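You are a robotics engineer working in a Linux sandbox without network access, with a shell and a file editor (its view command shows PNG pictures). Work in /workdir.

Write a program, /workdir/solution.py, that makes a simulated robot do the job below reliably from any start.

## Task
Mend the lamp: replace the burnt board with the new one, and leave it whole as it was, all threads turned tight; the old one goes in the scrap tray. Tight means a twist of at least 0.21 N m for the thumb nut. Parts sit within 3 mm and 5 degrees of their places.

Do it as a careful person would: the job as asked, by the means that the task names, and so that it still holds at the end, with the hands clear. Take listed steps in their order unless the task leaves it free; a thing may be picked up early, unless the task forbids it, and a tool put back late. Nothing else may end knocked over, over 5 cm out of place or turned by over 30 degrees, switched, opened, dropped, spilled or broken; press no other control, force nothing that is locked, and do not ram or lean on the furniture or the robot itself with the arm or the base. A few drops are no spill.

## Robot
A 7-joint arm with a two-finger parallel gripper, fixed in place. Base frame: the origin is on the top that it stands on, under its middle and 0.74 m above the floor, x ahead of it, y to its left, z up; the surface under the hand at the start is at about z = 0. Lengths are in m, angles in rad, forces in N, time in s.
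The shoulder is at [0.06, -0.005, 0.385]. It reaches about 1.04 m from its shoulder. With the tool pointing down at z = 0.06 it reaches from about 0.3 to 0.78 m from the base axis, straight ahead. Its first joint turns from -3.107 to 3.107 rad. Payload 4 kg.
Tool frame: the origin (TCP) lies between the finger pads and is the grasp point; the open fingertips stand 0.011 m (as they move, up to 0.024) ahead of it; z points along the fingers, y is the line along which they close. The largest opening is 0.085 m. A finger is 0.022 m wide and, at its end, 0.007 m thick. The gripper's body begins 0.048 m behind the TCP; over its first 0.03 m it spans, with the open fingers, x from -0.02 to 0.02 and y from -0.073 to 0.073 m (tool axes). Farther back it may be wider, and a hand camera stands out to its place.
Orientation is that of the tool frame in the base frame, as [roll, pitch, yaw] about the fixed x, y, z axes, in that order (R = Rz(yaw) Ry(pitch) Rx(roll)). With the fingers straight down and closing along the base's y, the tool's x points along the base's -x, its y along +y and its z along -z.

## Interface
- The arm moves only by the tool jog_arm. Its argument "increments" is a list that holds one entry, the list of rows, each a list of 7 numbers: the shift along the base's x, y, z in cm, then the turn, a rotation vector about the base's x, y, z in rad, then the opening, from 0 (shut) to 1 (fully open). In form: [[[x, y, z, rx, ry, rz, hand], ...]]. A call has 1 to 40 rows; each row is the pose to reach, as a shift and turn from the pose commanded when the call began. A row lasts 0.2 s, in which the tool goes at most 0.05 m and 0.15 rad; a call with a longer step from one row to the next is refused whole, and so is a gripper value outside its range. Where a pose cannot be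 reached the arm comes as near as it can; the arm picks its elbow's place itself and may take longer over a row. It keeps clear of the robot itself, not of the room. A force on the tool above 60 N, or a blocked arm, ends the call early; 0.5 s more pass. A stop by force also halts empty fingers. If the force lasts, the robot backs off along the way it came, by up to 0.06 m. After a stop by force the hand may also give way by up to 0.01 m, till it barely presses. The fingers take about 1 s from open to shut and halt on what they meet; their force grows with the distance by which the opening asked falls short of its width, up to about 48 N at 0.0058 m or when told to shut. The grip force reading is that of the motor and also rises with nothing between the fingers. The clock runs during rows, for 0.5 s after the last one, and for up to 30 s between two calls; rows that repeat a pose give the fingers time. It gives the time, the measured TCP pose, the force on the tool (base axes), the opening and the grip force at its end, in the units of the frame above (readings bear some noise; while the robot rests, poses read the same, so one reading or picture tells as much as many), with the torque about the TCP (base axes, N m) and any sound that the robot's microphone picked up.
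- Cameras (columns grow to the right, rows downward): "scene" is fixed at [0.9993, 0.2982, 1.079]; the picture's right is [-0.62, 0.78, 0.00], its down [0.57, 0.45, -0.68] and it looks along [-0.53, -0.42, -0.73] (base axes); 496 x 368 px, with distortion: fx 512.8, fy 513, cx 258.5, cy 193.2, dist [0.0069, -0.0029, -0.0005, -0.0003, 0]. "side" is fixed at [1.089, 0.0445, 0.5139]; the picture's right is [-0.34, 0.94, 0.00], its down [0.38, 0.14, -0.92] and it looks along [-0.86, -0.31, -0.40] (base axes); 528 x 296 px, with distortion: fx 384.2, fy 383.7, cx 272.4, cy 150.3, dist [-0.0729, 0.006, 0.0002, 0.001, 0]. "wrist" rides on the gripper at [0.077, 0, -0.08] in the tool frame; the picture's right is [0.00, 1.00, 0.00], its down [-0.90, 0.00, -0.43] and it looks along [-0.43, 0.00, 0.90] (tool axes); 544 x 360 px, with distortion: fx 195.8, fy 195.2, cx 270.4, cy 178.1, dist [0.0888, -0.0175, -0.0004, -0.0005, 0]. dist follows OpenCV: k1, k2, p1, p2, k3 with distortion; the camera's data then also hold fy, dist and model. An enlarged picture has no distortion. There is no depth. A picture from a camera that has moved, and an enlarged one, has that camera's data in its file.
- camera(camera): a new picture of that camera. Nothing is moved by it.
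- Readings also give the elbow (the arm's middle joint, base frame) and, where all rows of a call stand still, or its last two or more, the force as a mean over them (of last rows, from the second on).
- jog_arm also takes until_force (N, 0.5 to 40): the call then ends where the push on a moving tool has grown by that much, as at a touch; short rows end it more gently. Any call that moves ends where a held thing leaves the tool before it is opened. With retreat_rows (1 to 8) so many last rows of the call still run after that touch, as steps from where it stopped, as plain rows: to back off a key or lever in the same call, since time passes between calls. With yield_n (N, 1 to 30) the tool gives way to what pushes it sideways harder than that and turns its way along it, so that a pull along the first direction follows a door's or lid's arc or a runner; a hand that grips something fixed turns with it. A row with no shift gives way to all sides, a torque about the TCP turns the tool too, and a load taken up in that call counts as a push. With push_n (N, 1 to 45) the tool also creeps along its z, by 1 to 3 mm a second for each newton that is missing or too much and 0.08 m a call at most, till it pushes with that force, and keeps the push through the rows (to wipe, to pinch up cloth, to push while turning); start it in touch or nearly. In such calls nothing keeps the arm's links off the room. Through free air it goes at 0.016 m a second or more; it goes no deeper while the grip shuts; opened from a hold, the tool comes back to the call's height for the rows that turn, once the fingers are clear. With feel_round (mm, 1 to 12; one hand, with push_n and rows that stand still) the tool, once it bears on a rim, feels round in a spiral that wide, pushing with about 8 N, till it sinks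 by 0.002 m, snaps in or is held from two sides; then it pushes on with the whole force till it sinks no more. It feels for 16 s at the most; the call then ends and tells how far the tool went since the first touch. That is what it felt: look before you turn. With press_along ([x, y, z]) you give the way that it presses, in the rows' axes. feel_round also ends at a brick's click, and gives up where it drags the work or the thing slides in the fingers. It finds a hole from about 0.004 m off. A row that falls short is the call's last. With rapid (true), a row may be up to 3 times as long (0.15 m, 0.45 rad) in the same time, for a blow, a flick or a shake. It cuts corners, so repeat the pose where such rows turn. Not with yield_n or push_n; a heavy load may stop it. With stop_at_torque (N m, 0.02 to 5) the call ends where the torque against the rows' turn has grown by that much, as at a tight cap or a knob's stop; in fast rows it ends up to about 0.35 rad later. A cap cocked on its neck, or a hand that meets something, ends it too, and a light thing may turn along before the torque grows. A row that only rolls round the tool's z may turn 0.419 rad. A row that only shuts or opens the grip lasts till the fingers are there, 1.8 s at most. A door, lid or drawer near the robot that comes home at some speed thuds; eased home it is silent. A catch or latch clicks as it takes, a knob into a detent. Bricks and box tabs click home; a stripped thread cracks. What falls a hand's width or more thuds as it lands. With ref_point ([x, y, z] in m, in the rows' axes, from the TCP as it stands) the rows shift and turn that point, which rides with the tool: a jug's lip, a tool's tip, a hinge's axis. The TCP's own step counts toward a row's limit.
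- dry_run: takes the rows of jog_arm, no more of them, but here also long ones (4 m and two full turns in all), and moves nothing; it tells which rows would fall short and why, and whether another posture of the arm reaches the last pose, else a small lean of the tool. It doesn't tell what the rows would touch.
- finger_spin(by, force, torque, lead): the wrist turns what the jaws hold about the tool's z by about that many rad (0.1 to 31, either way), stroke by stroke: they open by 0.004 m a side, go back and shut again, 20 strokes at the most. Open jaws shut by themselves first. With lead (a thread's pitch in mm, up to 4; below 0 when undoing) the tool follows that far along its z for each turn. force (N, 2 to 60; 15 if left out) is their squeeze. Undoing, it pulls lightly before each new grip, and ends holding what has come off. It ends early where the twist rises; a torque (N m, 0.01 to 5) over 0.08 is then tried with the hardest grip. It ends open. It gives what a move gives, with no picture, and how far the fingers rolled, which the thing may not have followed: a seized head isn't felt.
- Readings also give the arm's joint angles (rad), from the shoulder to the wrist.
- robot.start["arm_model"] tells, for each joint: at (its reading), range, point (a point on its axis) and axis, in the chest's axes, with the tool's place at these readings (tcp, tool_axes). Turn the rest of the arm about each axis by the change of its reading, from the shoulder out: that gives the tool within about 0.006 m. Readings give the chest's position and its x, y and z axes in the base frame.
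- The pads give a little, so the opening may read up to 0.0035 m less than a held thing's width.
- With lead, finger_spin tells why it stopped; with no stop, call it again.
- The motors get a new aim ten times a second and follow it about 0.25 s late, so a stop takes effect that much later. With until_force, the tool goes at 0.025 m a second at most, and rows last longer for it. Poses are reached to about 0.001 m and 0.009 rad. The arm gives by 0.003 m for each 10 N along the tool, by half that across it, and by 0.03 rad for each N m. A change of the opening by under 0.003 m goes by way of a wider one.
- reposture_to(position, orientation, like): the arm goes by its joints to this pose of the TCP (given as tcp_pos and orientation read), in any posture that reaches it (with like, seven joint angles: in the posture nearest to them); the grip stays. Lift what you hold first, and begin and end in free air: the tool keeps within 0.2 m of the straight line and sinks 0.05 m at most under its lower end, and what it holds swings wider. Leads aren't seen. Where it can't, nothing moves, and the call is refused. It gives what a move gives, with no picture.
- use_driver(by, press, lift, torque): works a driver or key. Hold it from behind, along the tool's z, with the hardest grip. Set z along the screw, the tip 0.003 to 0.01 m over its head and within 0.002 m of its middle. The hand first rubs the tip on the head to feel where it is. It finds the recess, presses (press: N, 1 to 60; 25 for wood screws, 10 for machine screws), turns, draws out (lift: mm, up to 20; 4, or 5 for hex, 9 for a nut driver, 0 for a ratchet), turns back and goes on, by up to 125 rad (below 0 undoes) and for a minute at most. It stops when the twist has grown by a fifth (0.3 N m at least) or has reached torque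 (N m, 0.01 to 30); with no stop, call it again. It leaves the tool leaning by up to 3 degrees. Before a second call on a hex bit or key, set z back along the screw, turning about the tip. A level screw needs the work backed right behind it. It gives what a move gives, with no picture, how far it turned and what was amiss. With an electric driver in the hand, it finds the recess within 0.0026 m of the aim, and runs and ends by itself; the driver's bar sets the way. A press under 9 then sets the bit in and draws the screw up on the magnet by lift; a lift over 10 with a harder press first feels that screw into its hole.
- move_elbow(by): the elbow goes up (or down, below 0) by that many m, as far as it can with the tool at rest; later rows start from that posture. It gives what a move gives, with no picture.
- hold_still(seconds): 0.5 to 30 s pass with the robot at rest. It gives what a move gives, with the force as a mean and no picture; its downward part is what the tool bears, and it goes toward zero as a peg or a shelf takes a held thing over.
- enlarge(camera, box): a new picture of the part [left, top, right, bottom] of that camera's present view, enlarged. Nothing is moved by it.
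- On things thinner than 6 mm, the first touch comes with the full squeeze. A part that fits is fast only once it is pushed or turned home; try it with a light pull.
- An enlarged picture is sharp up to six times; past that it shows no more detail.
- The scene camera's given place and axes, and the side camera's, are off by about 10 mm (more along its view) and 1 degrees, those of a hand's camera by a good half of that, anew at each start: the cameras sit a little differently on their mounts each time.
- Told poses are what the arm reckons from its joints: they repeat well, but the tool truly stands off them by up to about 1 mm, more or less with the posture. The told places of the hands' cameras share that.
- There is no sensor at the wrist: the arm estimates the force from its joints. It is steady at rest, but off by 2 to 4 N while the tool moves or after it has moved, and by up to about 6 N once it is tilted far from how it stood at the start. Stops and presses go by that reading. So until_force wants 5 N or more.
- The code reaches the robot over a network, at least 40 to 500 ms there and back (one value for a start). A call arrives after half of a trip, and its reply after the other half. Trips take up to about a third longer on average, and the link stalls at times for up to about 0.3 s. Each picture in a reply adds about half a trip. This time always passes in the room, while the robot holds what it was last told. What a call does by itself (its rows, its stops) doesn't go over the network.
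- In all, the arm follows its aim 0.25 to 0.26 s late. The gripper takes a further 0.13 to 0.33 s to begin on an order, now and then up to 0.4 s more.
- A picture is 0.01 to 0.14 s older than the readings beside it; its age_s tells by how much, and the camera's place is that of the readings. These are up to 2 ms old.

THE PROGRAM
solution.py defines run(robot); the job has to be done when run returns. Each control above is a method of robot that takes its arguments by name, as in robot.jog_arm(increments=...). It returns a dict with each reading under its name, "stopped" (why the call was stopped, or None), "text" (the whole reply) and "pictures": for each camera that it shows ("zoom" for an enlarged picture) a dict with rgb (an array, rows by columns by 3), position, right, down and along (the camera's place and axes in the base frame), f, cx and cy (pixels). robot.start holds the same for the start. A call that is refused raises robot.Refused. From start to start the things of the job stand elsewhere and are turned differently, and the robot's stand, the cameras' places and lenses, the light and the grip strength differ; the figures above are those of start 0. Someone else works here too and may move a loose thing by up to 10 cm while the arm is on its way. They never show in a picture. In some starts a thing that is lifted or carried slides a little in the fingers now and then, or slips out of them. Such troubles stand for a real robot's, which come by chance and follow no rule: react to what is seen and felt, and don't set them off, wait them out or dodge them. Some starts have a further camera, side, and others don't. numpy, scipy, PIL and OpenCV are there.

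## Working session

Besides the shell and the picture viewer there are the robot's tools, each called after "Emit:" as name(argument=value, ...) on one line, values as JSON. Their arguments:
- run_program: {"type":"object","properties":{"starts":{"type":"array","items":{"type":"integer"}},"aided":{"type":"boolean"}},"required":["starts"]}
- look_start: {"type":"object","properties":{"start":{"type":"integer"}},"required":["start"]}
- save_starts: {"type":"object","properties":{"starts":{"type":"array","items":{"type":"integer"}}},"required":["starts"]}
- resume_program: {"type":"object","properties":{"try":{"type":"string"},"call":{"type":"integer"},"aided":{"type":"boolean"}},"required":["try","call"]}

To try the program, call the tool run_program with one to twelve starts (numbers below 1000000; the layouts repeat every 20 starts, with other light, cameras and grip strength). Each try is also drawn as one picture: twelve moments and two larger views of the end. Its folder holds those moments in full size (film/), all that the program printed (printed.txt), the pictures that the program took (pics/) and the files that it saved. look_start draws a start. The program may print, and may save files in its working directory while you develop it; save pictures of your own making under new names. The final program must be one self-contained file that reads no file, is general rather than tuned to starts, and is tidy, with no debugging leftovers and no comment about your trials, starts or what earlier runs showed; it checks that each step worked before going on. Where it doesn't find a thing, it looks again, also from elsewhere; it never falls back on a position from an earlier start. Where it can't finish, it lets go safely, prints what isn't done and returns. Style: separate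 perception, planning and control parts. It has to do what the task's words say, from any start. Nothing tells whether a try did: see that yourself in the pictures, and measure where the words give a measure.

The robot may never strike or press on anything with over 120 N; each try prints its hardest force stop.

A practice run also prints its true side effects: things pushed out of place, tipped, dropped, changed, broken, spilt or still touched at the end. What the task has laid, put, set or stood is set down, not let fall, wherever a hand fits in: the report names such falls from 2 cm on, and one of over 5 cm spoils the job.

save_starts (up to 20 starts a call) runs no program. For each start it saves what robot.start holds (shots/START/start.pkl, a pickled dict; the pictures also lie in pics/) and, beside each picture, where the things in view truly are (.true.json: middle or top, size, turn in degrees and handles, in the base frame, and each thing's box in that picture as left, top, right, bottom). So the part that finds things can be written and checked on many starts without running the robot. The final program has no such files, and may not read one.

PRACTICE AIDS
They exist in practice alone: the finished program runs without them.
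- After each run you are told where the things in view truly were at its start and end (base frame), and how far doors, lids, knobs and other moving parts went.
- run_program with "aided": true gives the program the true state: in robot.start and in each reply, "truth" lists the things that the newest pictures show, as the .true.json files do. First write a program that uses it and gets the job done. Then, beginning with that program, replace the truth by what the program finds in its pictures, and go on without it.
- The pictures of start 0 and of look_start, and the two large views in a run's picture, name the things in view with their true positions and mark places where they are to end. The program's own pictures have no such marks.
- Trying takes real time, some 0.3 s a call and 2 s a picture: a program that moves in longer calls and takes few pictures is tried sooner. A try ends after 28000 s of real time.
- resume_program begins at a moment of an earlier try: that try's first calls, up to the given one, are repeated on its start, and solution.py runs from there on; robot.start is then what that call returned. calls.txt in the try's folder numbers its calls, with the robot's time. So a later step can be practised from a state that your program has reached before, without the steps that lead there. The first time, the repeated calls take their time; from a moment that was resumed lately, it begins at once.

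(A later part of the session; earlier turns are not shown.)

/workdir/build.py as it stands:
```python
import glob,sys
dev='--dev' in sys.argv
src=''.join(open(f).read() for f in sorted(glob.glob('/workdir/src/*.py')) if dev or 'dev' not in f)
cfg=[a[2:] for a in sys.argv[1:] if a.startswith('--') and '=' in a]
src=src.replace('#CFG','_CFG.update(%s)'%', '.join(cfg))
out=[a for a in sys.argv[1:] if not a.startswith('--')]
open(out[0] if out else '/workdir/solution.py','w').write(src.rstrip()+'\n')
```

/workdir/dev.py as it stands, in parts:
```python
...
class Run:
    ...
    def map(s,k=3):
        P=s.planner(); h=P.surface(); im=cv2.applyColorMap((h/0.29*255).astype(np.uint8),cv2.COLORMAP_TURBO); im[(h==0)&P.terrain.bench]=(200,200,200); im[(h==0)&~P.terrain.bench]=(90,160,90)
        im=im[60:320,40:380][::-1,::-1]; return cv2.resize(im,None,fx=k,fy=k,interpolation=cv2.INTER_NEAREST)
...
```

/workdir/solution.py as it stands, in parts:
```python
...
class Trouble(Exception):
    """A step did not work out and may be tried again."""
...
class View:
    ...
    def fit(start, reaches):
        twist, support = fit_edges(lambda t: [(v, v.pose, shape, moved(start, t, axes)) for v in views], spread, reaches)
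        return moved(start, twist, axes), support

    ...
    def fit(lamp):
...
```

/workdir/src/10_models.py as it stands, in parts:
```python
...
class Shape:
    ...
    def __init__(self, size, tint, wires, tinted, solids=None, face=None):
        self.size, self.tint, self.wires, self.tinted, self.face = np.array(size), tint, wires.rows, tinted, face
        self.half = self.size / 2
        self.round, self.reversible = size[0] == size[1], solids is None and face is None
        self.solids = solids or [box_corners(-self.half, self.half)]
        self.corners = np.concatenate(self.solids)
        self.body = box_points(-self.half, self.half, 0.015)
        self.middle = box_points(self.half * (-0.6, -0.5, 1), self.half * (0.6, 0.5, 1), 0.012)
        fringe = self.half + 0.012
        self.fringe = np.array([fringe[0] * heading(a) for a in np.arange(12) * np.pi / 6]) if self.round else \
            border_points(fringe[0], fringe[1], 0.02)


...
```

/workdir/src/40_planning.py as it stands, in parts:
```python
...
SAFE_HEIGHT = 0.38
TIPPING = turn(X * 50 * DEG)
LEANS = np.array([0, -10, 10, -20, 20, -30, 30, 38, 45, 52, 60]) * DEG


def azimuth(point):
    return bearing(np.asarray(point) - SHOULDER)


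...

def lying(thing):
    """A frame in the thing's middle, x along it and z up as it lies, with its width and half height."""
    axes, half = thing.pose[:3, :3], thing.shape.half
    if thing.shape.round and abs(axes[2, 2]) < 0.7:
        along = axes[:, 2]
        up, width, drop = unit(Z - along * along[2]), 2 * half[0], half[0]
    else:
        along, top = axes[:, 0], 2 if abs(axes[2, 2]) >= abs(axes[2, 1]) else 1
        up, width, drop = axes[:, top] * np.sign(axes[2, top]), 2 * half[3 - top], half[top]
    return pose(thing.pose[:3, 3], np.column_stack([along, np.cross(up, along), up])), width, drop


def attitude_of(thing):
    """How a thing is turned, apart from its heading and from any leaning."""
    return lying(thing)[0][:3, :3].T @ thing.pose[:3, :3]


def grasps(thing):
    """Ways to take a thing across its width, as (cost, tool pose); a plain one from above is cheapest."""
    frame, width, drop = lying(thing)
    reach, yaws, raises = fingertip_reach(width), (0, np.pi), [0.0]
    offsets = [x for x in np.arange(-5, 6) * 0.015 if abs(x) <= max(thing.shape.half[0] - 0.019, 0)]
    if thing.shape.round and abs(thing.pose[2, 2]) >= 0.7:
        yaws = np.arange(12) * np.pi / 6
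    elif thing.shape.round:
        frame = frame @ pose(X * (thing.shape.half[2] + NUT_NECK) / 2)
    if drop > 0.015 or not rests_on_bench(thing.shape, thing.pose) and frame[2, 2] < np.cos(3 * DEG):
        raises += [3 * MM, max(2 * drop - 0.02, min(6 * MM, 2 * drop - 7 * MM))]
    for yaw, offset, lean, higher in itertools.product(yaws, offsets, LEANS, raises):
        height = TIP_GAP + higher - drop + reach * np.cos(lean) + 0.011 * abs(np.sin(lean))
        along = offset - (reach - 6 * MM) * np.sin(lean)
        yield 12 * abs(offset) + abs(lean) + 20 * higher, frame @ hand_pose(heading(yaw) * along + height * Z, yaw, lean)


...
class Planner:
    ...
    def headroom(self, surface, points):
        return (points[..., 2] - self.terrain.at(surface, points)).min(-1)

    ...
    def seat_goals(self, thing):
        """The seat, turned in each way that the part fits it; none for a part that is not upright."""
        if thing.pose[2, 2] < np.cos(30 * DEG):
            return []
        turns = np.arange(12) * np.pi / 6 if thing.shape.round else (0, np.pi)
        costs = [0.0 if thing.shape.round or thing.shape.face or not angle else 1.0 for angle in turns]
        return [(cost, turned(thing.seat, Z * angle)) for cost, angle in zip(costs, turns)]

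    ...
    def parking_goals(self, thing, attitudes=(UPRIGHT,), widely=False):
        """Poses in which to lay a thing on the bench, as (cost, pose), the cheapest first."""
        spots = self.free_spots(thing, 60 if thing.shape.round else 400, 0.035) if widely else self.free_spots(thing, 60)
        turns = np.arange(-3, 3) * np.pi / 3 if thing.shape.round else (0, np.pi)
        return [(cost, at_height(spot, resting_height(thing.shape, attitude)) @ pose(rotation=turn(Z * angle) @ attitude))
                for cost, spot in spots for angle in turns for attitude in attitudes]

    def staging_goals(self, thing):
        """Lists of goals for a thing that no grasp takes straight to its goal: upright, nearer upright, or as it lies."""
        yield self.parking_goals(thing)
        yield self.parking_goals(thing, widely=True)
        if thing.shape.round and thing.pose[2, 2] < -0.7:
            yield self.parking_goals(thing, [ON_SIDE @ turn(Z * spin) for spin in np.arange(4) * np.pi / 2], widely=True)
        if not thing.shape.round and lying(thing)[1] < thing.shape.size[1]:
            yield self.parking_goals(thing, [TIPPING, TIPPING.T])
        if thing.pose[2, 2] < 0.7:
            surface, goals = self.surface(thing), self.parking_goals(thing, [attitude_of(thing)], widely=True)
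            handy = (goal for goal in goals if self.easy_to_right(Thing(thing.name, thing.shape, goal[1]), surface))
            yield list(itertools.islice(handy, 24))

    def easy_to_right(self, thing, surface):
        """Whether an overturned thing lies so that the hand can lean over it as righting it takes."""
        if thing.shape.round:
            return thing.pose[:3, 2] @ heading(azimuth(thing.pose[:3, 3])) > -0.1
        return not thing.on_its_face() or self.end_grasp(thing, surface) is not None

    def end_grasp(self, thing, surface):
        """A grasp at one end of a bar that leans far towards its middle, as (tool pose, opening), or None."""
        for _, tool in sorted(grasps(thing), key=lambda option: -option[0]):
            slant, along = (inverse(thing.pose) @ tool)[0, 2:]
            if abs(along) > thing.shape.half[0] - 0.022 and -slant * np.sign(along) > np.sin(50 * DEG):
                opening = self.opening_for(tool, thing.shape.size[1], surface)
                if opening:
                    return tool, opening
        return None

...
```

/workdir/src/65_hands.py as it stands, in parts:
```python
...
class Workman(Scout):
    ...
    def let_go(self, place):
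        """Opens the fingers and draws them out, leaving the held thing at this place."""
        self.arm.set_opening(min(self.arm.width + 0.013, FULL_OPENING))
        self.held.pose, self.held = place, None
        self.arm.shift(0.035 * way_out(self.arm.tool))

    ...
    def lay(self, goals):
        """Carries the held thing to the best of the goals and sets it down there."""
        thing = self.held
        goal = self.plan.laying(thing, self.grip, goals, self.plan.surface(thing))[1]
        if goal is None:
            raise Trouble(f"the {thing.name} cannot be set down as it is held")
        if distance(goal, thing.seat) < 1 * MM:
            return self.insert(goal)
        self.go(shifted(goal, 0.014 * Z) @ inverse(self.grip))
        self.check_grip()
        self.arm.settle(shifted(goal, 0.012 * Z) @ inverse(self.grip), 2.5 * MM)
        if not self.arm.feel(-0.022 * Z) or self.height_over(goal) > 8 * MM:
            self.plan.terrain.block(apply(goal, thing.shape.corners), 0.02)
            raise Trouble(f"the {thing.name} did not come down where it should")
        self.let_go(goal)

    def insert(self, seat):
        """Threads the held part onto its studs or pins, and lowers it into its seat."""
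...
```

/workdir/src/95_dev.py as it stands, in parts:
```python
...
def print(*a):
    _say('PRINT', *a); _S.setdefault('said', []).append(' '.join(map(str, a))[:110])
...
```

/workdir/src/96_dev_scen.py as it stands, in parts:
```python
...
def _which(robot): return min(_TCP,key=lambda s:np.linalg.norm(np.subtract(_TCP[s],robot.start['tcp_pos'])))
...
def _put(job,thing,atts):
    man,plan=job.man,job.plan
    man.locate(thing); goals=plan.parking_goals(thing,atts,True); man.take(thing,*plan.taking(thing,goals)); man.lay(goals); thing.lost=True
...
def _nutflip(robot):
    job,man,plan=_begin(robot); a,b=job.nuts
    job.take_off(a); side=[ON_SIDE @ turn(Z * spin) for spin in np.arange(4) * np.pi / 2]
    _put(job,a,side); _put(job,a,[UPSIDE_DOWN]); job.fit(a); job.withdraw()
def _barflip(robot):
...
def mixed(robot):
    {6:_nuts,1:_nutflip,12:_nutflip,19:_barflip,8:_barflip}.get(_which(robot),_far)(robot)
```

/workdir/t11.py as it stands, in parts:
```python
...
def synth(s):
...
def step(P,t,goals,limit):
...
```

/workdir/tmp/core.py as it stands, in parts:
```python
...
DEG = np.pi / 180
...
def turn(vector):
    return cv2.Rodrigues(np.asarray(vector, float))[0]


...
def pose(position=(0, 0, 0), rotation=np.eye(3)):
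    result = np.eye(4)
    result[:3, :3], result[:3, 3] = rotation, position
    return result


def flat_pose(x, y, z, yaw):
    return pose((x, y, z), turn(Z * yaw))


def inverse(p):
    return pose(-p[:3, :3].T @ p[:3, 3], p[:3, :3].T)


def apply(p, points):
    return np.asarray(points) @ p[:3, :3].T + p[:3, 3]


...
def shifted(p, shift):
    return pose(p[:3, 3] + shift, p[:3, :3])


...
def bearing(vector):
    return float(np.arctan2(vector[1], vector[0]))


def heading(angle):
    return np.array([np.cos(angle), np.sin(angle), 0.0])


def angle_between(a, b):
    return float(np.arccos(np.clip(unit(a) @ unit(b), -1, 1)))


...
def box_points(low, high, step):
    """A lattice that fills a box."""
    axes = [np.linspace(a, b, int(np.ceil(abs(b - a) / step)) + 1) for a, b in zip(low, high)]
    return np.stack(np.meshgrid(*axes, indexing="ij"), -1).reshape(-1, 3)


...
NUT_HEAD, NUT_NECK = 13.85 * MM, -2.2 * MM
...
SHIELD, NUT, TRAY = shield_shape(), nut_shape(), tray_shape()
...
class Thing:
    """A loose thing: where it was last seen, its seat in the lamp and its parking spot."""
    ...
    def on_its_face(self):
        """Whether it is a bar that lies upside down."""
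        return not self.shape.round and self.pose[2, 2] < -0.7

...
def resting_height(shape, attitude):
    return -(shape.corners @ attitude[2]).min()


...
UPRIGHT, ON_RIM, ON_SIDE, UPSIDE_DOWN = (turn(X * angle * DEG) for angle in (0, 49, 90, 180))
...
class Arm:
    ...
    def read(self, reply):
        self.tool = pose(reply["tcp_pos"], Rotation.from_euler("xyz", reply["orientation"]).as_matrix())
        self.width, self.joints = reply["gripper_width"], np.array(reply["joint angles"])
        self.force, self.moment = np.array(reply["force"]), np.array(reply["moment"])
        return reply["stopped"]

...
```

```bash
cd /workdir && python3 - <<'E'
p='src/40_planning.py'; s=open(p).read()
old=s[s.index('def lying(thing):'):s.index('def attitude_of(')]
new='''def on_end(thing):
    """Whether it is a nut with its axis upright, either way up."""
    return thing.shape.round and abs(thing.pose[2, 2]) > 0.95


def lying(thing):
    """A frame in the thing's middle, x along it and z up as it lies, with its width and half height."""
    axes, half = thing.pose[:3, :3], thing.shape.half
    if thing.shape.round:
        frame = flat_pose(*thing.pose[:3, 3], bearing(axes[:, 0 if on_end(thing) else 2]))
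        return frame, 2 * half[0], resting_height(thing.shape, axes)
    along, top = axes[:, 0], 2 if abs(axes[2, 2]) >= abs(axes[2, 1]) else 1
    up = axes[:, top] * np.sign(axes[2, top])
    return pose(thing.pose[:3, 3], np.column_stack([along, np.cross(up, along), up])), 2 * half[3 - top], half[top]


'''
s=s.replace(old,new)
s=s.replace('''    if thing.shape.round and abs(thing.pose[2, 2]) >= 0.7:
        yaws = np.arange(12) * np.pi / 6
    elif thing.shape.round:
        frame = frame @ pose(X * (thing.shape.half[2] + NUT_NECK) / 2)
''','''    if on_end(thing):
        yaws = np.arange(12) * np.pi / 6
    elif thing.shape.round:
        frame = shifted(frame, thing.pose[:3, 2] * (1, 1, 0) * (thing.shape.half[2] + NUT_NECK) / 2)
''')
s=s.replace("TIPPING = turn(X * 50 * DEG)\n","")
s=s.replace('''LEANS = np.array([0, -10, 10, -20, 20, -30, 30, 38, 45, 52, 60]) * DEG
''','''LEANS = np.array([0, -10, 10, -20, 20, -30, 30, 38, 45, 52, 60]) * DEG

# Tilts at which an overturned thing may be let go, so that it comes to rest upright or nearer to that.
BAR_TILTS, NUT_TILTS = np.array([50]) * DEG, np.array([14, 49, 90, 109]) * DEG
''')
old=s[s.index('    def staging_goals('):s.index('    def end_grasp(')]
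new='''    def staging_goals(self, thing):
        """Lists of goals for a thing that no grasp takes straight to its goal: upright, nearer upright, or as it lies."""
        yield self.parking_goals(thing)
        yield self.parking_goals(thing, widely=True)
        tilts, spins = (NUT_TILTS, np.arange(4) * np.pi / 2) if thing.shape.round else (BAR_TILTS, (0, np.pi))
        for tilt in tilts[tilts < angle_between(thing.pose[:3, 2], Z) - 25 * DEG]:
            yield self.parking_goals(thing, [turn(X * tilt) @ turn(Z * spin) for spin in spins], widely=True)
        if thing.pose[2, 2] < 0.9:
            surface, goals = self.surface(thing), self.parking_goals(thing, [attitude_of(thing)], widely=True)
            handy = (goal for goal in goals if self.easy_to_right(Thing(thing.name, thing.shape, goal[1]), surface))
            yield list(itertools.islice(handy, 24))

    def easy_to_right(self, thing, surface):
        """Whether an overturned thing lies so that the hand can lean over it as righting it takes."""
        if thing.shape.round:
            return thing.pose[:3, 2] @ heading(azimuth(thing.pose[:3, 3])) > -0.1
        return not thing.on_its_face() or self.end_grasp(thing, surface) is not None

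'''
s=s.replace(old,new)
open(p,'w').write(s)
E
cat > t13.py <<'E'
from t11 import *
# nut righting feasibility on synthetic layouts
rng=np.random.default_rng(0)
def settle(n):
    a=angle_between(n.pose[:3,2],Z)/DEG; b=0 if a<25 else 49 if a<68 else 90 if a<117 else 180
    att=turn(Z*(bearing(n.pose[:3,2])+np.pi/2))@turn(X*b*DEG); n.pose=pose((*n.pose[:2,3],resting_height(NUT,att)),att); return b
for s in map(int,sys.argv[1:]):
    P,th=synth(s); n=th['n1']; home=n.pose; out=[]; t0=time.time()
    for att in (ON_SIDE,UPSIDE_DOWN,ON_RIM):
        for _ in range(200):
            p=P.lamp@pose((rng.uniform(-.25,.25),rng.uniform(-.18,.18),resting_height(NUT,att)),turn(Z*rng.uniform(-3,3))@att)
            if P.headroom(P.surface(n),apply(p,NUT.corners))>-.0005: break
        n.pose=p; txt=[]
        for k in range(7):
            done,t=step(P,n,P.seat_goals(n),0.4)
            if done: txt.append(t[:5]+(str((inverse(P.lamp)@n.pose)[:2,3].round(2)) if t[0]=='S' else '')); break
            txt.append(t[:2]+''.join(c for c in t[4:] if c not in 'l()x')[:0]+'%d'%settle(n))
        out.append(' '.join(txt))
    print(s,' | '.join(out),'%.0fs'%(time.time()-t0),flush=True)
E
(timeout 560 python3 t13.py 0 1 2 3 4 5 6 7 8 9 > tmp/a.txt 2>&1 &) ; sleep 3; timeout 550 python3 t13.py 10 11 12 13 14 15 16 17 18 19 > tmp/b.txt 2>&1; sleep 5; cat tmp/a.txt tmp/b.txt | cut -c1-330
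```

```text
0 pa49 pa0 go(l0 | pa90 pa49 pa0 go(l0 | pa0 go(l0 3s
1 pa49 pa0 go(l0 | pa90 pa0 go(l0 | STUCK[-0.19  0.06] 2s
2 pu90 pa90 pa0 go(l0 | pa90 pa49 pa0 go(l0 | STUCK[-0.08 -0.13] 3s
3 pa49 pa0 go(l0 | pa90 pa0 go(l0 | STUCK[ 0.04 -0.07] 2s
4 pu90 pa49 pa0 go(l0 | pa90 pa49 pa0 go(l0 | pa0 go(l0 2s
5 pa90 pa49 pa0 go(l0 | pa180 pa90 pa49 pa0 go(l0 | STUCK[0.21 0.17] 4s
6 pa90 pa0 go(l0 | pa90 pa0 go(l0 | pa0 go(l0 2s
7 pa49 pa0 go(l0 | pa90 pa0 go(l0 | STUCK[ 0.03 -0.09] 2s
8 pu90 pa0 go(l0 | pa90 pa0 go(l0 | pa49 pa0 go(l0 3s
9 pa0 go(l0 | pa90 pa49 pa0 go(l0 | STUCK[-0.01  0.17] 2s
10 pa90 pa0 go(l0 | pa90 pa49 pa0 go(l0 | pa0 go(l0 2s
11 pa49 pa0 go(l0 | pa90 pa49 pa0 go(l0 | STUCK[-0.16  0.13] 3s
12 pa49 pa0 go(l0 | pa90 pa0 go(l0 | STUCK[ 0.2 -0.1] 2s
13 pa0 go(l0 | pa180 pa90 pa49 pa0 go(l0 | pa0 go(l0 3s
14 STUCK[ 0.04 -0.07] | pa180 pa90 pa49 pa0 go(l0 | pa0 go(l0 3s
15 pa49 pa0 go(l0 | pa90 pa49 pa0 go(l0 | STUCK[0.21 0.17] 2s
16 pa90 pa49 pa0 go(l0 | pa90 pa0 go(l0 | pa0 go(l0 3s
17 STUCK[-0.22  0.12] | pa90 pa0 go(l0 | STUCK[ 0.19 -0.1 ] 2s
18 pa49 pa0 go(l0 | pa90 pa49 pa0 go(l0 | pa0 go(l0 2s
19 pu90 pu90 pa0 go(l0 | pa90 pa49 pa0 go(l0 | pa49 pa0 go(l0 4s
```

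```bash
cd /workdir && python3 - <<'E'
p='src/10_models.py'; s=open(p).read()
s=s.replace("self.body = box_points(-self.half, self.half, 0.015)","self.body = self.corners if self.round else box_points(-self.half, self.half, 0.015)")
open(p,'w').write(s)
E
(timeout 560 python3 t13.py 0 1 2 3 4 5 6 7 8 9 > tmp/a.txt 2>&1 &) ; sleep 3; timeout 550 python3 t13.py 10 11 12 13 14 15 16 17 18 19 > tmp/b.txt 2>&1; sleep 5; cat tmp/a.txt tmp/b.txt | grep -E "STUCK|pu" | cut -c1-330
```

```text
1 pa49 pa0 go(l0 | pa90 pa0 go(l0 | STUCK[-0.19  0.06] 2s
2 pu90 pa90 pa0 go(l0 | pa90 pa49 pa0 go(l0 | pu49 pa0 go(l0 4s
3 pa49 pa0 go(l0 | pa90 pa0 go(l0 | pu49 STUCK[ 0.07 -0.09] 2s
4 pu90 pa49 pa0 go(l0 | pa90 pa49 pa0 go(l0 | pa0 go(l0 2s
5 pa90 pa49 pa0 go(l0 | pa180 pa90 pa49 pa0 go(l0 | pu49 pa0 go(l0 3s
7 pa49 pa0 go(l0 | pa90 pa0 go(l0 | pu49 STUCK[-0.04 -0.09] 2s
8 pu90 pa0 go(l0 | pa90 pa0 go(l0 | pa49 pa0 go(l0 2s
9 pa0 go(l0 | pa90 pa49 pa0 go(l0 | pu49 pu49 STUCK[0.13 0.18] 2s
11 pa49 pa0 go(l0 | pa90 pa49 pa0 go(l0 | pu49 pa0 go(l0 3s
12 pa49 pa0 go(l0 | pa90 pa0 go(l0 | pu49 pa0 go(l0 2s
14 STUCK[ 0.04 -0.07] | pa180 pa90 pa49 pa0 go(l0 | pa0 go(l0 3s
15 pa49 pa0 go(l0 | pa90 pa49 pa0 go(l0 | pu49 pa0 go(l0 2s
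17 STUCK[-0.22  0.12] | pa90 pa0 go(l0 | pu49 pa0 go(l0 2s
19 pu90 pu90 pa0 go(l0 | pa90 pa49 pa0 go(l0 | pa49 pa0 go(l0 3s
```

```bash
cd /workdir && python3 - <<'E'
p='src/65_hands.py'; s=open(p).read()
s=s.replace('''            raise Trouble(f"the {thing.name} did not come down where it should")
        self.let_go(goal)
''','''            raise Trouble(f"the {thing.name} did not come down where it should")
        self.let_go(goal)
        thing.lost = goal[2, 2] < np.cos(3 * DEG)
''')
open(p,'w').write(s)
p='src/96_dev_scen.py'; s=open(p).read()
s=s.replace("    {6:_nuts,1:_nutflip,12:_nutflip,19:_barflip,8:_barflip}.get(_which(robot),_far)(robot)","    {1:_nutflip,12:_nutflip}.get(_which(robot),_run)(robot)")
s=s.replace("_put(job,a,side); _put(job,a,[UPSIDE_DOWN]); job.fit(a)","_put(job,a,side); _put(job,a,[turn(X*135*DEG)@turn(Z*k*np.pi/2) for k in range(4)]); job.fit(a)")
open(p,'w').write(s)
E
python3 build.py --dev --scenario='"mixed"' && python3 -c "import ast;ast.parse(open('solution.py').read())"
```

```text
(no output)
```

Emit:
run_program(starts=[20,21,32,23,24,25,27,30,31,33,36,38], aided=true)

```text
start 20: the program ran to its end; ended at 1694 s after 854 calls; force stops 0; side effects: none; picture: runs/019_start20/film.png
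truly, at the start (base frame, m): board middle [0.49, -0.325, 0.009], turned 53.0 degrees; reflector middle [0.5, -0.187, 0.08], turned -180.0 degrees; lamp window middle [0.5, -0.187, 0.093], turned -180.0 degrees; amber shield middle [0.5, -0.187, 0.096], turned -180.0 degrees; thumb nut middle [0.585, -0.187, 0.113], turned -180.0 degrees; thumb nut middle [0.415, -0.187, 0.113], turned -180.0 degrees; burnt board middle [0.5, -0.187, 0.064], turned -180.0 degrees; scrap top [0.12, -0.24, 0.004], turned -180.0 degrees; lid middle [0.22, -0.05, 0.164], turned 173.0 degrees; full ink bottle middle [0.22, -0.05, 0.084], turned 173.0 degrees
truly, at the end (base frame, m): board middle [0.5, -0.186, 0.064], turned 0.0 degrees; reflector middle [0.501, -0.187, 0.08], turned 180.0 degrees; lamp window middle [0.501, -0.187, 0.093], turned -180.0 degrees; amber shield middle [0.5, -0.187, 0.096], turned 180.0 degrees; thumb nut middle [0.585, -0.187, 0.113], turned -166.0 degrees; thumb nut middle [0.415, -0.187, 0.113], turned 149.0 degrees; burnt board middle [0.12, -0.239, 0.013], turned 180.0 degrees; scrap top [0.12, -0.24, 0.004], turned -180.0 degrees; lid middle [0.22, -0.05, 0.164], turned 173.0 degrees; full ink bottle middle [0.22, -0.05, 0.084], turned 173.0 degrees; leaflet middle [0.376, -0.538, 0.133], turned 172.0 degrees
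5 lines; last: The lamp is mended and the burnt board is in the scrap tray.

start 21: the program ran to its end; ended at 1824 s after 1198 calls; force stops 0; side effects: none; picture: runs/019_start21/film.png
truly, at the start (base frame, m): board middle [0.217, 0.236, 0.009], turned -29.0 degrees; reflector middle [0.327, 0.38, 0.08], turned 45.0 degrees; lamp window middle [0.327, 0.38, 0.093], turned 45.0 degrees; amber shield middle [0.327, 0.38, 0.096], turned 45.0 degrees; thumb nut middle [0.267, 0.32, 0.113], turned 45.0 degrees; thumb nut middle [0.387, 0.44, 0.113], turned 45.0 degrees; burnt board middle [0.327, 0.38, 0.064], turned 45.0 degrees; scrap top [0.558, 0.686, 0.004], turned 45.0 degrees; lid middle [0.622, 0.481, 0.164], turned 38.0 degrees; full ink bottle middle [0.622, 0.481, 0.084], turned 38.0 degrees
truly, at the end (base frame, m): board middle [0.327, 0.38, 0.064], turned 45.0 degrees; reflector middle [0.328, 0.38, 0.08], turned 45.0 degrees; lamp window middle [0.328, 0.38, 0.093], turned 45.0 degrees; amber shield middle [0.327, 0.379, 0.096], turned 45.0 degrees; thumb nut middle [0.267, 0.32, 0.113], turned 165.0 degrees; thumb nut middle [0.387, 0.44, 0.113], turned -106.0 degrees; burnt board middle [0.559, 0.685, 0.013], turned 45.0 degrees; scrap top [0.558, 0.686, 0.004], turned 45.0 degrees; lid middle [0.622, 0.481, 0.164], turned 38.0 degrees; full ink bottle middle [0.622, 0.481, 0.084], turned 38.0 degrees; leaflet middle [0.043, 0.562, 0.133], turned 53.0 degrees
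7 lines; last: The lamp is mended and the burnt board is in the scrap tray.

start 32: the program ran to its end; ended at 61 s after 20 calls; force stops 0; side effects: none; picture: runs/019_start32/film.png
truly, at the start (base frame, m): board middle [0.27, -0.226, 0.009], turned 176.0 degrees; reflector middle [0.5, -0.163, 0.08], turned 0.0 degrees; lamp window middle [0.5, -0.163, 0.093], turned 0.0 degrees; amber shield middle [0.5, -0.163, 0.096], turned 0.0 degrees; thumb nut middle [0.415, -0.163, 0.113], turned 0.0 degrees; thumb nut middle [0.585, -0.163, 0.113], turned 0.0 degrees; burnt board middle [0.5, -0.163, 0.064], turned 0.0 degrees; scrap top [0.88, -0.11, 0.004], turned 0.0 degrees; leaflet middle [0.49, 0.059, 0.133], turned -19.0 degrees; lid middle [0.78, -0.3, 0.164], turned -7.0 degrees
truly, at the end (base frame, m): board middle [0.27, -0.226, 0.009], turned 176.0 degrees; reflector middle [0.5, -0.163, 0.08], turned 0.0 degrees; lamp window middle [0.5, -0.163, 0.093], turned 0.0 degrees; amber shield middle [0.5, -0.163, 0.096], turned 0.0 degrees; thumb nut middle [0.415, -0.163, 0.113], turned 0.0 degrees; thumb nut middle [0.585, -0.163, 0.113], turned 0.0 degrees; burnt board middle [0.5, -0.163, 0.064], turned 0.0 degrees; scrap top [0.88, -0.11, 0.004], turned 0.0 degrees; leaflet middle [0.49, 0.059, 0.133], turned -19.0 degrees
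1 lines; last: Stopped, because there is no room to lay the reflector down. Not done: find the new board and the scrap tray;

start 23: the program ran to its end; ended at 1709 s after 949 calls; force stops 0; side effects: none; picture: runs/019_start23/film.png
truly, at the start (base frame, m): board middle [-0.003, 0.257, 0.009], turned 147.0 degrees; reflector middle [0.35, 0.187, 0.08], turned 0.0 degrees; lamp window middle [0.35, 0.187, 0.093], turned 0.0 degrees; amber shield middle [0.35, 0.187, 0.096], turned 0.0 degrees; thumb nut middle [0.265, 0.187, 0.113], turned 0.0 degrees; thumb nut middle [0.435, 0.187, 0.113], turned 0.0 degrees; burnt board middle [0.35, 0.187, 0.064], turned 0.0 degrees; scrap top [0.73, 0.24, 0.004], turned 0.0 degrees; leaflet middle [0.451, 0.527, 0.133], turned 10.0 degrees; lid middle [0.63, 0.05, 0.164], turned -7.0 degrees; full ink bottle middle [0.63, 0.05, 0.084], turned -7.0 degrees; scrap tray middle [0.73, 0.24, 0.015], turned 0.0 degrees
truly, at the end (base frame, m): board middle [0.351, 0.186, 0.064], turned 0.0 degrees; reflector middle [0.35, 0.186, 0.08], turned 0.0 degrees; lamp window middle [0.351, 0.187, 0.093], turned 0.0 degrees; amber shield middle [0.351, 0.187, 0.096], turned 0.0 degrees; thumb nut middle [0.265, 0.187, 0.113], turned -56.0 degrees; thumb nut middle [0.435, 0.187, 0.113], turned 24.0 degrees; burnt board middle [0.73, 0.24, 0.013], turned 0.0 degrees; scrap top [0.73, 0.24, 0.004], turned 0.0 degrees; lid middle [0.63, 0.05, 0.164], turned -7.0 degrees; full ink bottle middle [0.63, 0.05, 0.084], turned -7.0 degrees; leaflet middle [0.451, 0.527, 0.133], turned 10.0 degrees
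6 lines; last: The lamp is mended and the burnt board is in the scrap tray.

start 24: the program ran to its end; ended at 1686 s after 885 calls; force stops 0; side effects: none; picture: runs/019_start24/film.png
truly, at the start (base frame, m): board middle [0.911, -0.161, 0.009], turned 86.0 degrees; reflector middle [0.55, -0.187, 0.08], turned -180.0 degrees; lamp window middle [0.55, -0.187, 0.093], turned -180.0 degrees; amber shield middle [0.55, -0.187, 0.096], turned -180.0 degrees; thumb nut middle [0.635, -0.187, 0.113], turned -180.0 degrees; thumb nut middle [0.465, -0.187, 0.113], turned -180.0 degrees; burnt board middle [0.55, -0.187, 0.064], turned -180.0 degrees; scrap top [0.17, -0.24, 0.004], turned -180.0 degrees; lid middle [0.27, -0.05, 0.164], turned 173.0 degrees; scrap tray middle [0.17, -0.24, 0.015], turned -180.0 degrees; full ink bottle middle [0.27, -0.05, 0.084], turned 173.0 degrees; leaflet middle [0.609, -0.491, 0.133], turned -179.0 degrees
truly, at the end (base frame, m): board middle [0.551, -0.187, 0.064], turned 180.0 degrees; reflector middle [0.55, -0.187, 0.08], turned -180.0 degrees; lamp window middle [0.55, -0.187, 0.093], turned 180.0 degrees; amber shield middle [0.55, -0.187, 0.096], turned -180.0 degrees; thumb nut middle [0.635, -0.187, 0.113], turned -180.0 degrees; thumb nut middle [0.465, -0.187, 0.113], turned 120.0 degrees; burnt board middle [0.172, -0.241, 0.013], turned 180.0 degrees; scrap top [0.17, -0.24, 0.004], turned -180.0 degrees; lid middle [0.27, -0.05, 0.164], turned 173.0 degrees; leaflet middle [0.609, -0.491, 0.133], turned -179.0 degrees; full ink bottle middle [0.27, -0.05, 0.084], turned 173.0 degrees
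5 lines; last: The lamp is mended and the burnt board is in the scrap tray.

start 25: the program ran to its end; ended at 1409 s after 875 calls; force stops 0; side effects: none; picture: runs/019_start25/film.png
truly, at the start (base frame, m): board middle [0.727, 0.512, 0.009], turned 168.0 degrees; reflector middle [0.521, 0.257, 0.08], turned -135.0 degrees; lamp window middle [0.521, 0.257, 0.093], turned -135.0 degrees; amber shield middle [0.521, 0.257, 0.096], turned -135.0 degrees; thumb nut middle [0.581, 0.317, 0.113], turned -135.0 degrees; thumb nut middle [0.461, 0.197, 0.113], turned -135.0 degrees; burnt board middle [0.521, 0.257, 0.064], turned -135.0 degrees; scrap top [0.29, -0.05, 0.004], turned -135.0 degrees; lid middle [0.226, 0.156, 0.164], turned -142.0 degrees; full ink bottle middle [0.226, 0.156, 0.084], turned -142.0 degrees
truly, at the end (base frame, m): board middle [0.522, 0.257, 0.064], turned -135.0 degrees; reflector middle [0.522, 0.257, 0.08], turned -135.0 degrees; lamp window middle [0.521, 0.258, 0.093], turned -135.0 degrees; amber shield middle [0.522, 0.257, 0.096], turned -135.0 degrees; thumb nut middle [0.581, 0.317, 0.113], turned -103.0 degrees; thumb nut middle [0.461, 0.197, 0.113], turned -169.0 degrees; burnt board middle [0.291, -0.049, 0.013], turned -135.0 degrees; scrap top [0.29, -0.05, 0.004], turned -135.0 degrees; lid middle [0.226, 0.156, 0.164], turned -142.0 degrees; leaflet middle [0.777, 0.126, 0.133], turned -150.0 degrees; full ink bottle middle [0.226, 0.156, 0.084], turned -142.0 degrees
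5 lines; last: The lamp is mended and the burnt board is in the scrap tray.

start 27: the program ran to its end; ended at 1620 s after 830 calls; force stops 0; side effects: none; picture: runs/019_start27/film.png
truly, at the start (base frame, m): board middle [0.86, -0.33, 0.009], turned -156.0 degrees; reflector middle [0.5, -0.187, 0.08], turned -180.0 degrees; lamp window middle [0.5, -0.187, 0.093], turned 180.0 degrees; amber shield middle [0.5, -0.187, 0.096], turned -180.0 degrees; thumb nut middle [0.585, -0.187, 0.113], turned 180.0 degrees; thumb nut middle [0.415, -0.187, 0.113], turned 180.0 degrees; burnt board middle [0.5, -0.187, 0.064], turned -180.0 degrees; scrap top [0.12, -0.24, 0.004], turned 180.0 degrees; lid middle [0.22, -0.05, 0.164], turned 173.0 degrees; full ink bottle middle [0.22, -0.05, 0.084], turned 173.0 degrees
truly, at the end (base frame, m): board middle [0.5, -0.187, 0.064], turned 180.0 degrees; reflector middle [0.5, -0.187, 0.08], turned -180.0 degrees; lamp window middle [0.5, -0.187, 0.093], turned 180.0 degrees; amber shield middle [0.501, -0.187, 0.096], turned -180.0 degrees; thumb nut middle [0.585, -0.187, 0.113], turned 73.0 degrees; thumb nut middle [0.415, -0.187, 0.113], turned 149.0 degrees; burnt board middle [0.122, -0.241, 0.013], turned -180.0 degrees; scrap top [0.12, -0.24, 0.004], turned 180.0 degrees; lid middle [0.22, -0.05, 0.164], turned 173.0 degrees; full ink bottle middle [0.22, -0.05, 0.084], turned 173.0 degrees; leaflet middle [0.421, -0.533, 0.133], turned 170.0 degrees
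4 lines; last: The lamp is mended and the burnt board is in the scrap tray.

start 30: the program ran to its end; ended at 1393 s after 819 calls; force stops 0; side effects: none; picture: runs/019_start30/film.png
truly, at the start (base frame, m): board middle [0.281, -0.095, 0.009], turned -151.0 degrees; reflector middle [0.5, -0.163, 0.08], turned 0.0 degrees; lamp window middle [0.5, -0.163, 0.093], turned 0.0 degrees; amber shield middle [0.5, -0.163, 0.096], turned 0.0 degrees; thumb nut middle [0.415, -0.163, 0.113], turned 0.0 degrees; thumb nut middle [0.585, -0.163, 0.113], turned 0.0 degrees; burnt board middle [0.5, -0.163, 0.064], turned 0.0 degrees; scrap top [0.88, -0.11, 0.004], turned 0.0 degrees; leaflet middle [0.404, 0.121, 0.133], turned -7.0 degrees
truly, at the end (base frame, m): board middle [0.501, -0.163, 0.064], turned 180.0 degrees; reflector middle [0.501, -0.163, 0.08], turned 0.0 degrees; lamp window middle [0.501, -0.163, 0.093], turned 0.0 degrees; amber shield middle [0.5, -0.163, 0.096], turned 0.0 degrees; thumb nut middle [0.415, -0.163, 0.113], turned -30.0 degrees; thumb nut middle [0.585, -0.163, 0.113], turned -7.0 degrees; burnt board middle [0.881, -0.111, 0.013], turned 0.0 degrees; scrap top [0.88, -0.11, 0.004], turned 0.0 degrees; lid middle [0.78, -0.3, 0.164], turned -7.0 degrees; leaflet middle [0.404, 0.121, 0.133], turned -7.0 degrees; full ink bottle middle [0.78, -0.3, 0.084], turned -7.0 degrees
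5 lines; last: The lamp is mended and the burnt board is in the scrap tray.

start 31: the program ran to its end; ended at 1545 s after 927 calls; force stops 0; side effects: none; picture: runs/019_start31/film.png
truly, at the start (base frame, m): board middle [0.034, 0.296, 0.009], turned -166.0 degrees; reflector middle [0.45, 0.187, 0.08], turned 0.0 degrees; lamp window middle [0.45, 0.187, 0.093], turned 0.0 degrees; amber shield middle [0.45, 0.187, 0.096], turned 0.0 degrees; thumb nut middle [0.365, 0.187, 0.113], turned 0.0 degrees; thumb nut middle [0.535, 0.187, 0.113], turned 0.0 degrees; burnt board middle [0.45, 0.187, 0.064], turned 0.0 degrees; scrap top [0.83, 0.24, 0.004], turned 0.0 degrees; lid middle [0.73, 0.05, 0.164], turned -7.0 degrees; full ink bottle middle [0.73, 0.05, 0.084], turned -7.0 degrees
truly, at the end (base frame, m): board middle [0.45, 0.187, 0.064], turned 180.0 degrees; reflector middle [0.451, 0.187, 0.08], turned 0.0 degrees; lamp window middle [0.45, 0.187, 0.093], turned 0.0 degrees; amber shield middle [0.451, 0.187, 0.096], turned 0.0 degrees; thumb nut middle [0.365, 0.187, 0.113], turned -62.0 degrees; thumb nut middle [0.535, 0.187, 0.113], turned 0.0 degrees; burnt board middle [0.832, 0.24, 0.013], turned 0.0 degrees; scrap top [0.83, 0.24, 0.004], turned 0.0 degrees; lid middle [0.73, 0.05, 0.164], turned -7.0 degrees; leaflet middle [0.415, 0.496, 0.133], turned 6.0 degrees; full ink bottle middle [0.73, 0.05, 0.084], turned -7.0 degrees
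6 lines; last: The lamp is mended and the burnt board is in the scrap tray.

start 33: the program ran to its end; ended at 1412 s after 841 calls; force stops 0; side effects: none; picture: runs/019_start33/film.png
truly, at the start (base frame, m): board middle [0.935, -0.201, 0.009], turned 124.0 degrees; reflector middle [0.55, -0.187, 0.08], turned -180.0 degrees; lamp window middle [0.55, -0.187, 0.093], turned -180.0 degrees; amber shield middle [0.55, -0.187, 0.096], turned -180.0 degrees; thumb nut middle [0.635, -0.187, 0.113], turned -180.0 degrees; thumb nut middle [0.465, -0.187, 0.113], turned -180.0 degrees; burnt board middle [0.55, -0.187, 0.064], turned -180.0 degrees; scrap top [0.17, -0.24, 0.004], turned -180.0 degrees; leaflet middle [0.437, -0.495, 0.133], turned 177.0 degrees; lid middle [0.27, -0.05, 0.164], turned 173.0 degrees; full ink bottle middle [0.27, -0.05, 0.084], turned 173.0 degrees; scrap tray middle [0.17, -0.24, 0.015], turned -180.0 degrees
truly, at the end (base frame, m): board middle [0.551, -0.187, 0.064], turned -180.0 degrees; reflector middle [0.551, -0.187, 0.08], turned -180.0 degrees; lamp window middle [0.551, -0.187, 0.093], turned -180.0 degrees; amber shield middle [0.551, -0.187, 0.096], turned 179.0 degrees; thumb nut middle [0.635, -0.187, 0.113], turned -162.0 degrees; thumb nut middle [0.465, -0.187, 0.113], turned 113.0 degrees; burnt board middle [0.172, -0.24, 0.013], turned -180.0 degrees; scrap top [0.17, -0.24, 0.004], turned -180.0 degrees; lid middle [0.27, -0.05, 0.164], turned 173.0 degrees; leaflet middle [0.437, -0.495, 0.133], turned 177.0 degrees; full ink bottle middle [0.27, -0.05, 0.084], turned 173.0 degrees
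4 lines; last: The lamp is mended and the burnt board is in the scrap tray.

start 36: the program ran to its end; ended at 1382 s after 834 calls; force stops 0; side effects: none; picture: runs/019_start36/film.png
truly, at the start (base frame, m): board middle [0.029, 0.354, 0.009], turned -68.0 degrees; reflector middle [0.257, 0.451, 0.08], turned 45.0 degrees; lamp window middle [0.257, 0.451, 0.093], turned 45.0 degrees; amber shield middle [0.257, 0.451, 0.096], turned 45.0 degrees; thumb nut middle [0.196, 0.39, 0.113], turned 45.0 degrees; thumb nut middle [0.317, 0.511, 0.113], turned 45.0 degrees; burnt board middle [0.257, 0.451, 0.064], turned 45.0 degrees; scrap top [0.488, 0.757, 0.004], turned 45.0 degrees; leaflet middle [0.033, 0.689, 0.133], turned 55.0 degrees
truly, at the end (base frame, m): board middle [0.257, 0.451, 0.064], turned -135.0 degrees; reflector middle [0.256, 0.45, 0.08], turned 45.0 degrees; lamp window middle [0.257, 0.451, 0.093], turned 45.0 degrees; amber shield middle [0.256, 0.45, 0.096], turned 45.0 degrees; thumb nut middle [0.196, 0.39, 0.113], turned -25.0 degrees; thumb nut middle [0.317, 0.511, 0.113], turned -51.0 degrees; burnt board middle [0.49, 0.758, 0.013], turned 45.0 degrees; scrap top [0.488, 0.757, 0.004], turned 45.0 degrees; lid middle [0.551, 0.552, 0.164], turned 38.0 degrees; leaflet middle [0.033, 0.689, 0.133], turned 55.0 degrees; full ink bottle middle [0.551, 0.552, 0.084], turned 38.0 degrees
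5 lines; last: The lamp is mended and the burnt board is in the scrap tray.

start 38: the program ran to its end; ended at 324 s after 177 calls; force stops 0; side effects: none; picture: runs/019_start38/film.png
truly, at the start (base frame, m): board middle [0.825, -0.164, 0.009], turned 2.0 degrees; reflector middle [0.45, -0.187, 0.08], turned -180.0 degrees; amber shield middle [0.45, -0.187, 0.096], turned -180.0 degrees; thumb nut middle [0.535, -0.187, 0.113], turned -180.0 degrees; thumb nut middle [0.365, -0.187, 0.113], turned -180.0 degrees; burnt board middle [0.45, -0.187, 0.064], turned -180.0 degrees; scrap top [0.07, -0.24, 0.004], turned -180.0 degrees; leaflet middle [0.373, -0.469, 0.133], turned -178.0 degrees; lid middle [0.17, -0.05, 0.164], turned 173.0 degrees; scrap tray middle [0.07, -0.24, 0.015], turned -180.0 degrees; full ink bottle middle [0.17, -0.05, 0.084], turned 173.0 degrees
truly, at the end (base frame, m): board middle [0.825, -0.164, 0.009], turned 2.0 degrees; reflector middle [0.45, -0.187, 0.08], turned -180.0 degrees; amber shield middle [0.45, -0.187, 0.096], turned -180.0 degrees; thumb nut middle [0.696, -0.185, 0.014], turned 60.0 degrees; thumb nut middle [0.365, -0.187, 0.113], turned -180.0 degrees; burnt board middle [0.45, -0.187, 0.064], turned -180.0 degrees; lid middle [0.17, -0.05, 0.164], turned 173.0 degrees; full ink bottle middle [0.17, -0.05, 0.084], turned 173.0 degrees; scrap tray middle [0.07, -0.24, 0.015], turned -180.0 degrees; leaflet middle [0.373, -0.469, 0.133], turned -178.0 degrees
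,True); man.take(thing,*plan.taking(thing,goals)); man.lay(goals); thing.lost=True
                                                                  ~~~~~~~~^^^^^^^^^^^^^^^^^^^^^^^^^^^^^^^^^
TypeError: Value after * must be an iterable, not NoneType

0 lines; last:
```

```bash
cd /workdir; for d in runs/019_*; do echo "== $d"; grep -E "PRINT" $d/log.txt | grep -v "mended" | cut -c1-150; grep -cE "hunt" $d/log.txt; done; cat runs/019_start32/log.txt | cut -c1-260
```

```text
== runs/019_start20
[356 746s] PRINT Trying again: the new board is no longer where it was.
[749 1514s] PRINT The second thumb nut stands a twist of 0.39 N m.
[817 1635s] PRINT The first thumb nut stands a twist of 0.51 N m.
[850 1686s] PRINT The second thumb nut stands a twist of 0.50 N m.
1
== runs/019_start21
[267 473s] PRINT Trying again: the thing slipped out of the fingers.
[732 1206s] PRINT The second thumb nut stands a twist of 0.37 N m.
[982 1549s] PRINT Trying again: the first thumb nut stands proud.
[1075 1668s] PRINT Trying again: the first thumb nut stands proud.
[1166 1785s] PRINT The first thumb nut stands a twist of 0.36 N m.
[1194 1818s] PRINT The second thumb nut stands a twist of 0.49 N m.
1
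== runs/019_start23
[124 263s] PRINT Trying again: the thing slipped out of the fingers.
[356 685s] PRINT Trying again: the new board lies where the hand cannot get at it.
[786 1463s] PRINT The second thumb nut stands a twist of 0.56 N m.
[910 1650s] PRINT The first thumb nut stands a twist of 0.40 N m.
[945 1701s] PRINT The second thumb nut stands a twist of 0.49 N m.
3
== runs/019_start24
[432 851s] PRINT Trying again: the reflector is no longer where it was.
[799 1548s] PRINT The second thumb nut stands a twist of 0.49 N m.
[852 1638s] PRINT The first thumb nut stands a twist of 0.48 N m.
[881 1678s] PRINT The second thumb nut stands a twist of 0.39 N m.
2
== runs/019_start25
[352 608s] PRINT Trying again: the new board lies where the hand cannot get at it.
[783 1287s] PRINT The second thumb nut stands a twist of 0.41 N m.
[840 1366s] PRINT The first thumb nut stands a twist of 0.42 N m.
[871 1403s] PRINT The second thumb nut stands a twist of 0.40 N m.
1
== runs/019_start27
[736 1456s] PRINT The second thumb nut stands a twist of 0.45 N m.
[795 1563s] PRINT The first thumb nut stands a twist of 0.43 N m.
[826 1612s] PRINT The second thumb nut stands a twist of 0.39 N m.
1
== runs/019_start30
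[391 695s] PRINT Trying again: the window is no longer where it was.
[729 1260s] PRINT The second thumb nut stands a twist of 0.35 N m.
[781 1343s] PRINT The first thumb nut stands a twist of 0.42 N m.
[815 1386s] PRINT The second thumb nut stands a twist of 0.38 N m.
1
== runs/019_start31
[146 277s] PRINT Trying again: the second thumb nut is caught.
[183 355s] PRINT Trying again: the second thumb nut is caught.
[806 1380s] PRINT The second thumb nut stands a twist of 0.49 N m.
[891 1500s] PRINT The first thumb nut stands a twist of 0.46 N m.
[923 1539s] PRINT The second thumb nut stands a twist of 0.50 N m.
2
== runs/019_start32
[20 61s] PRINT Stopped, because there is no room to lay the reflector down. Not done: find the new board and the scrap tray; take off the first thumb 
0
== runs/019_start33
[746 1282s] PRINT The second thumb nut stands a twist of 0.38 N m.
[813 1377s] PRINT The first thumb nut stands a twist of 0.56 N m.
[837 1406s] PRINT The second thumb nut stands a twist of 0.41 N m.
1
== runs/019_start36
[410 691s] PRINT Trying again: the window is no longer where it was.
[738 1246s] PRINT The second thumb nut stands a twist of 0.42 N m.
[795 1332s] PRINT The first thumb nut stands a twist of 0.49 N m.
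[830 1376s] PRINT The second thumb nut stands a twist of 0.44 N m.
1
== runs/019_start38
1
[0 0s] find_lamp  q [-0.3  0.3  0.4  1.9 -0.1  1.  -2.4]
[1 2s] reposture (494.9 -163.3 380.0 y-20.6 t180.0)  q [-0.3  0.2  0.4  1.7 -0.1  1.3 -2.4]
[13 27s]    -> ('(498.8 -163.2 -0.0 y0.2 t0.0)', 0.88)
[13 27s]    -> ('(498.8 -163.2 -0.0 y0.2 t0.0)', 'err [-1.2 -0.2 -0. ] yaw 0.2 true tilt 0', array([ 3.4,  0.9, -7.5]), array([-0.24, -0.56, -0.4 ]), array([-0.1071,  0.1202,  4.9042], dtype=float32))
[13 27s] find_the_rest  q [ 0.1  0.5  0.7  1.4 -0.3  1.3 -1.2]
[13 27s]    -> (['(876.5 -109.1 15.4 y0.3 t0.2) q0.94', '(929.2 -108.8 15.2 y-179.6 t0.0) q0.31'], '')
[16 39s]    confirm TRAY (878.2 -110.1 15.2 y0.1 t0.3) q0.91  
[16 39s]    -> (['(268.3 -226.6 9.0 y176.8 t0.0) q0.93', '(267.7 -235.0 18.0 y176.5 t90.0) q0.42', '(354.8 -187.3 18.0 y-120.5 t90.0) q0.36'], 'err [-1.7 -0.6  0. ] yaw 0.8 true tilt 0')
[19 56s]    confirm NEW_BOARD (269.0 -226.2 9.0 y176.4 t0.0) q0.95 err [-1.  -0.2 -0. ] yaw 0.4 true tilt 0 
[20 61s] PRINT Stopped, because there is no room to lay the reflector down. Not done: find the new board and the scrap tray; take off the first thumb nut; take off the second thumb nut; take off the shield; take off the window; take off the reflector; put the 
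[20 61s] end; real 50 s
```

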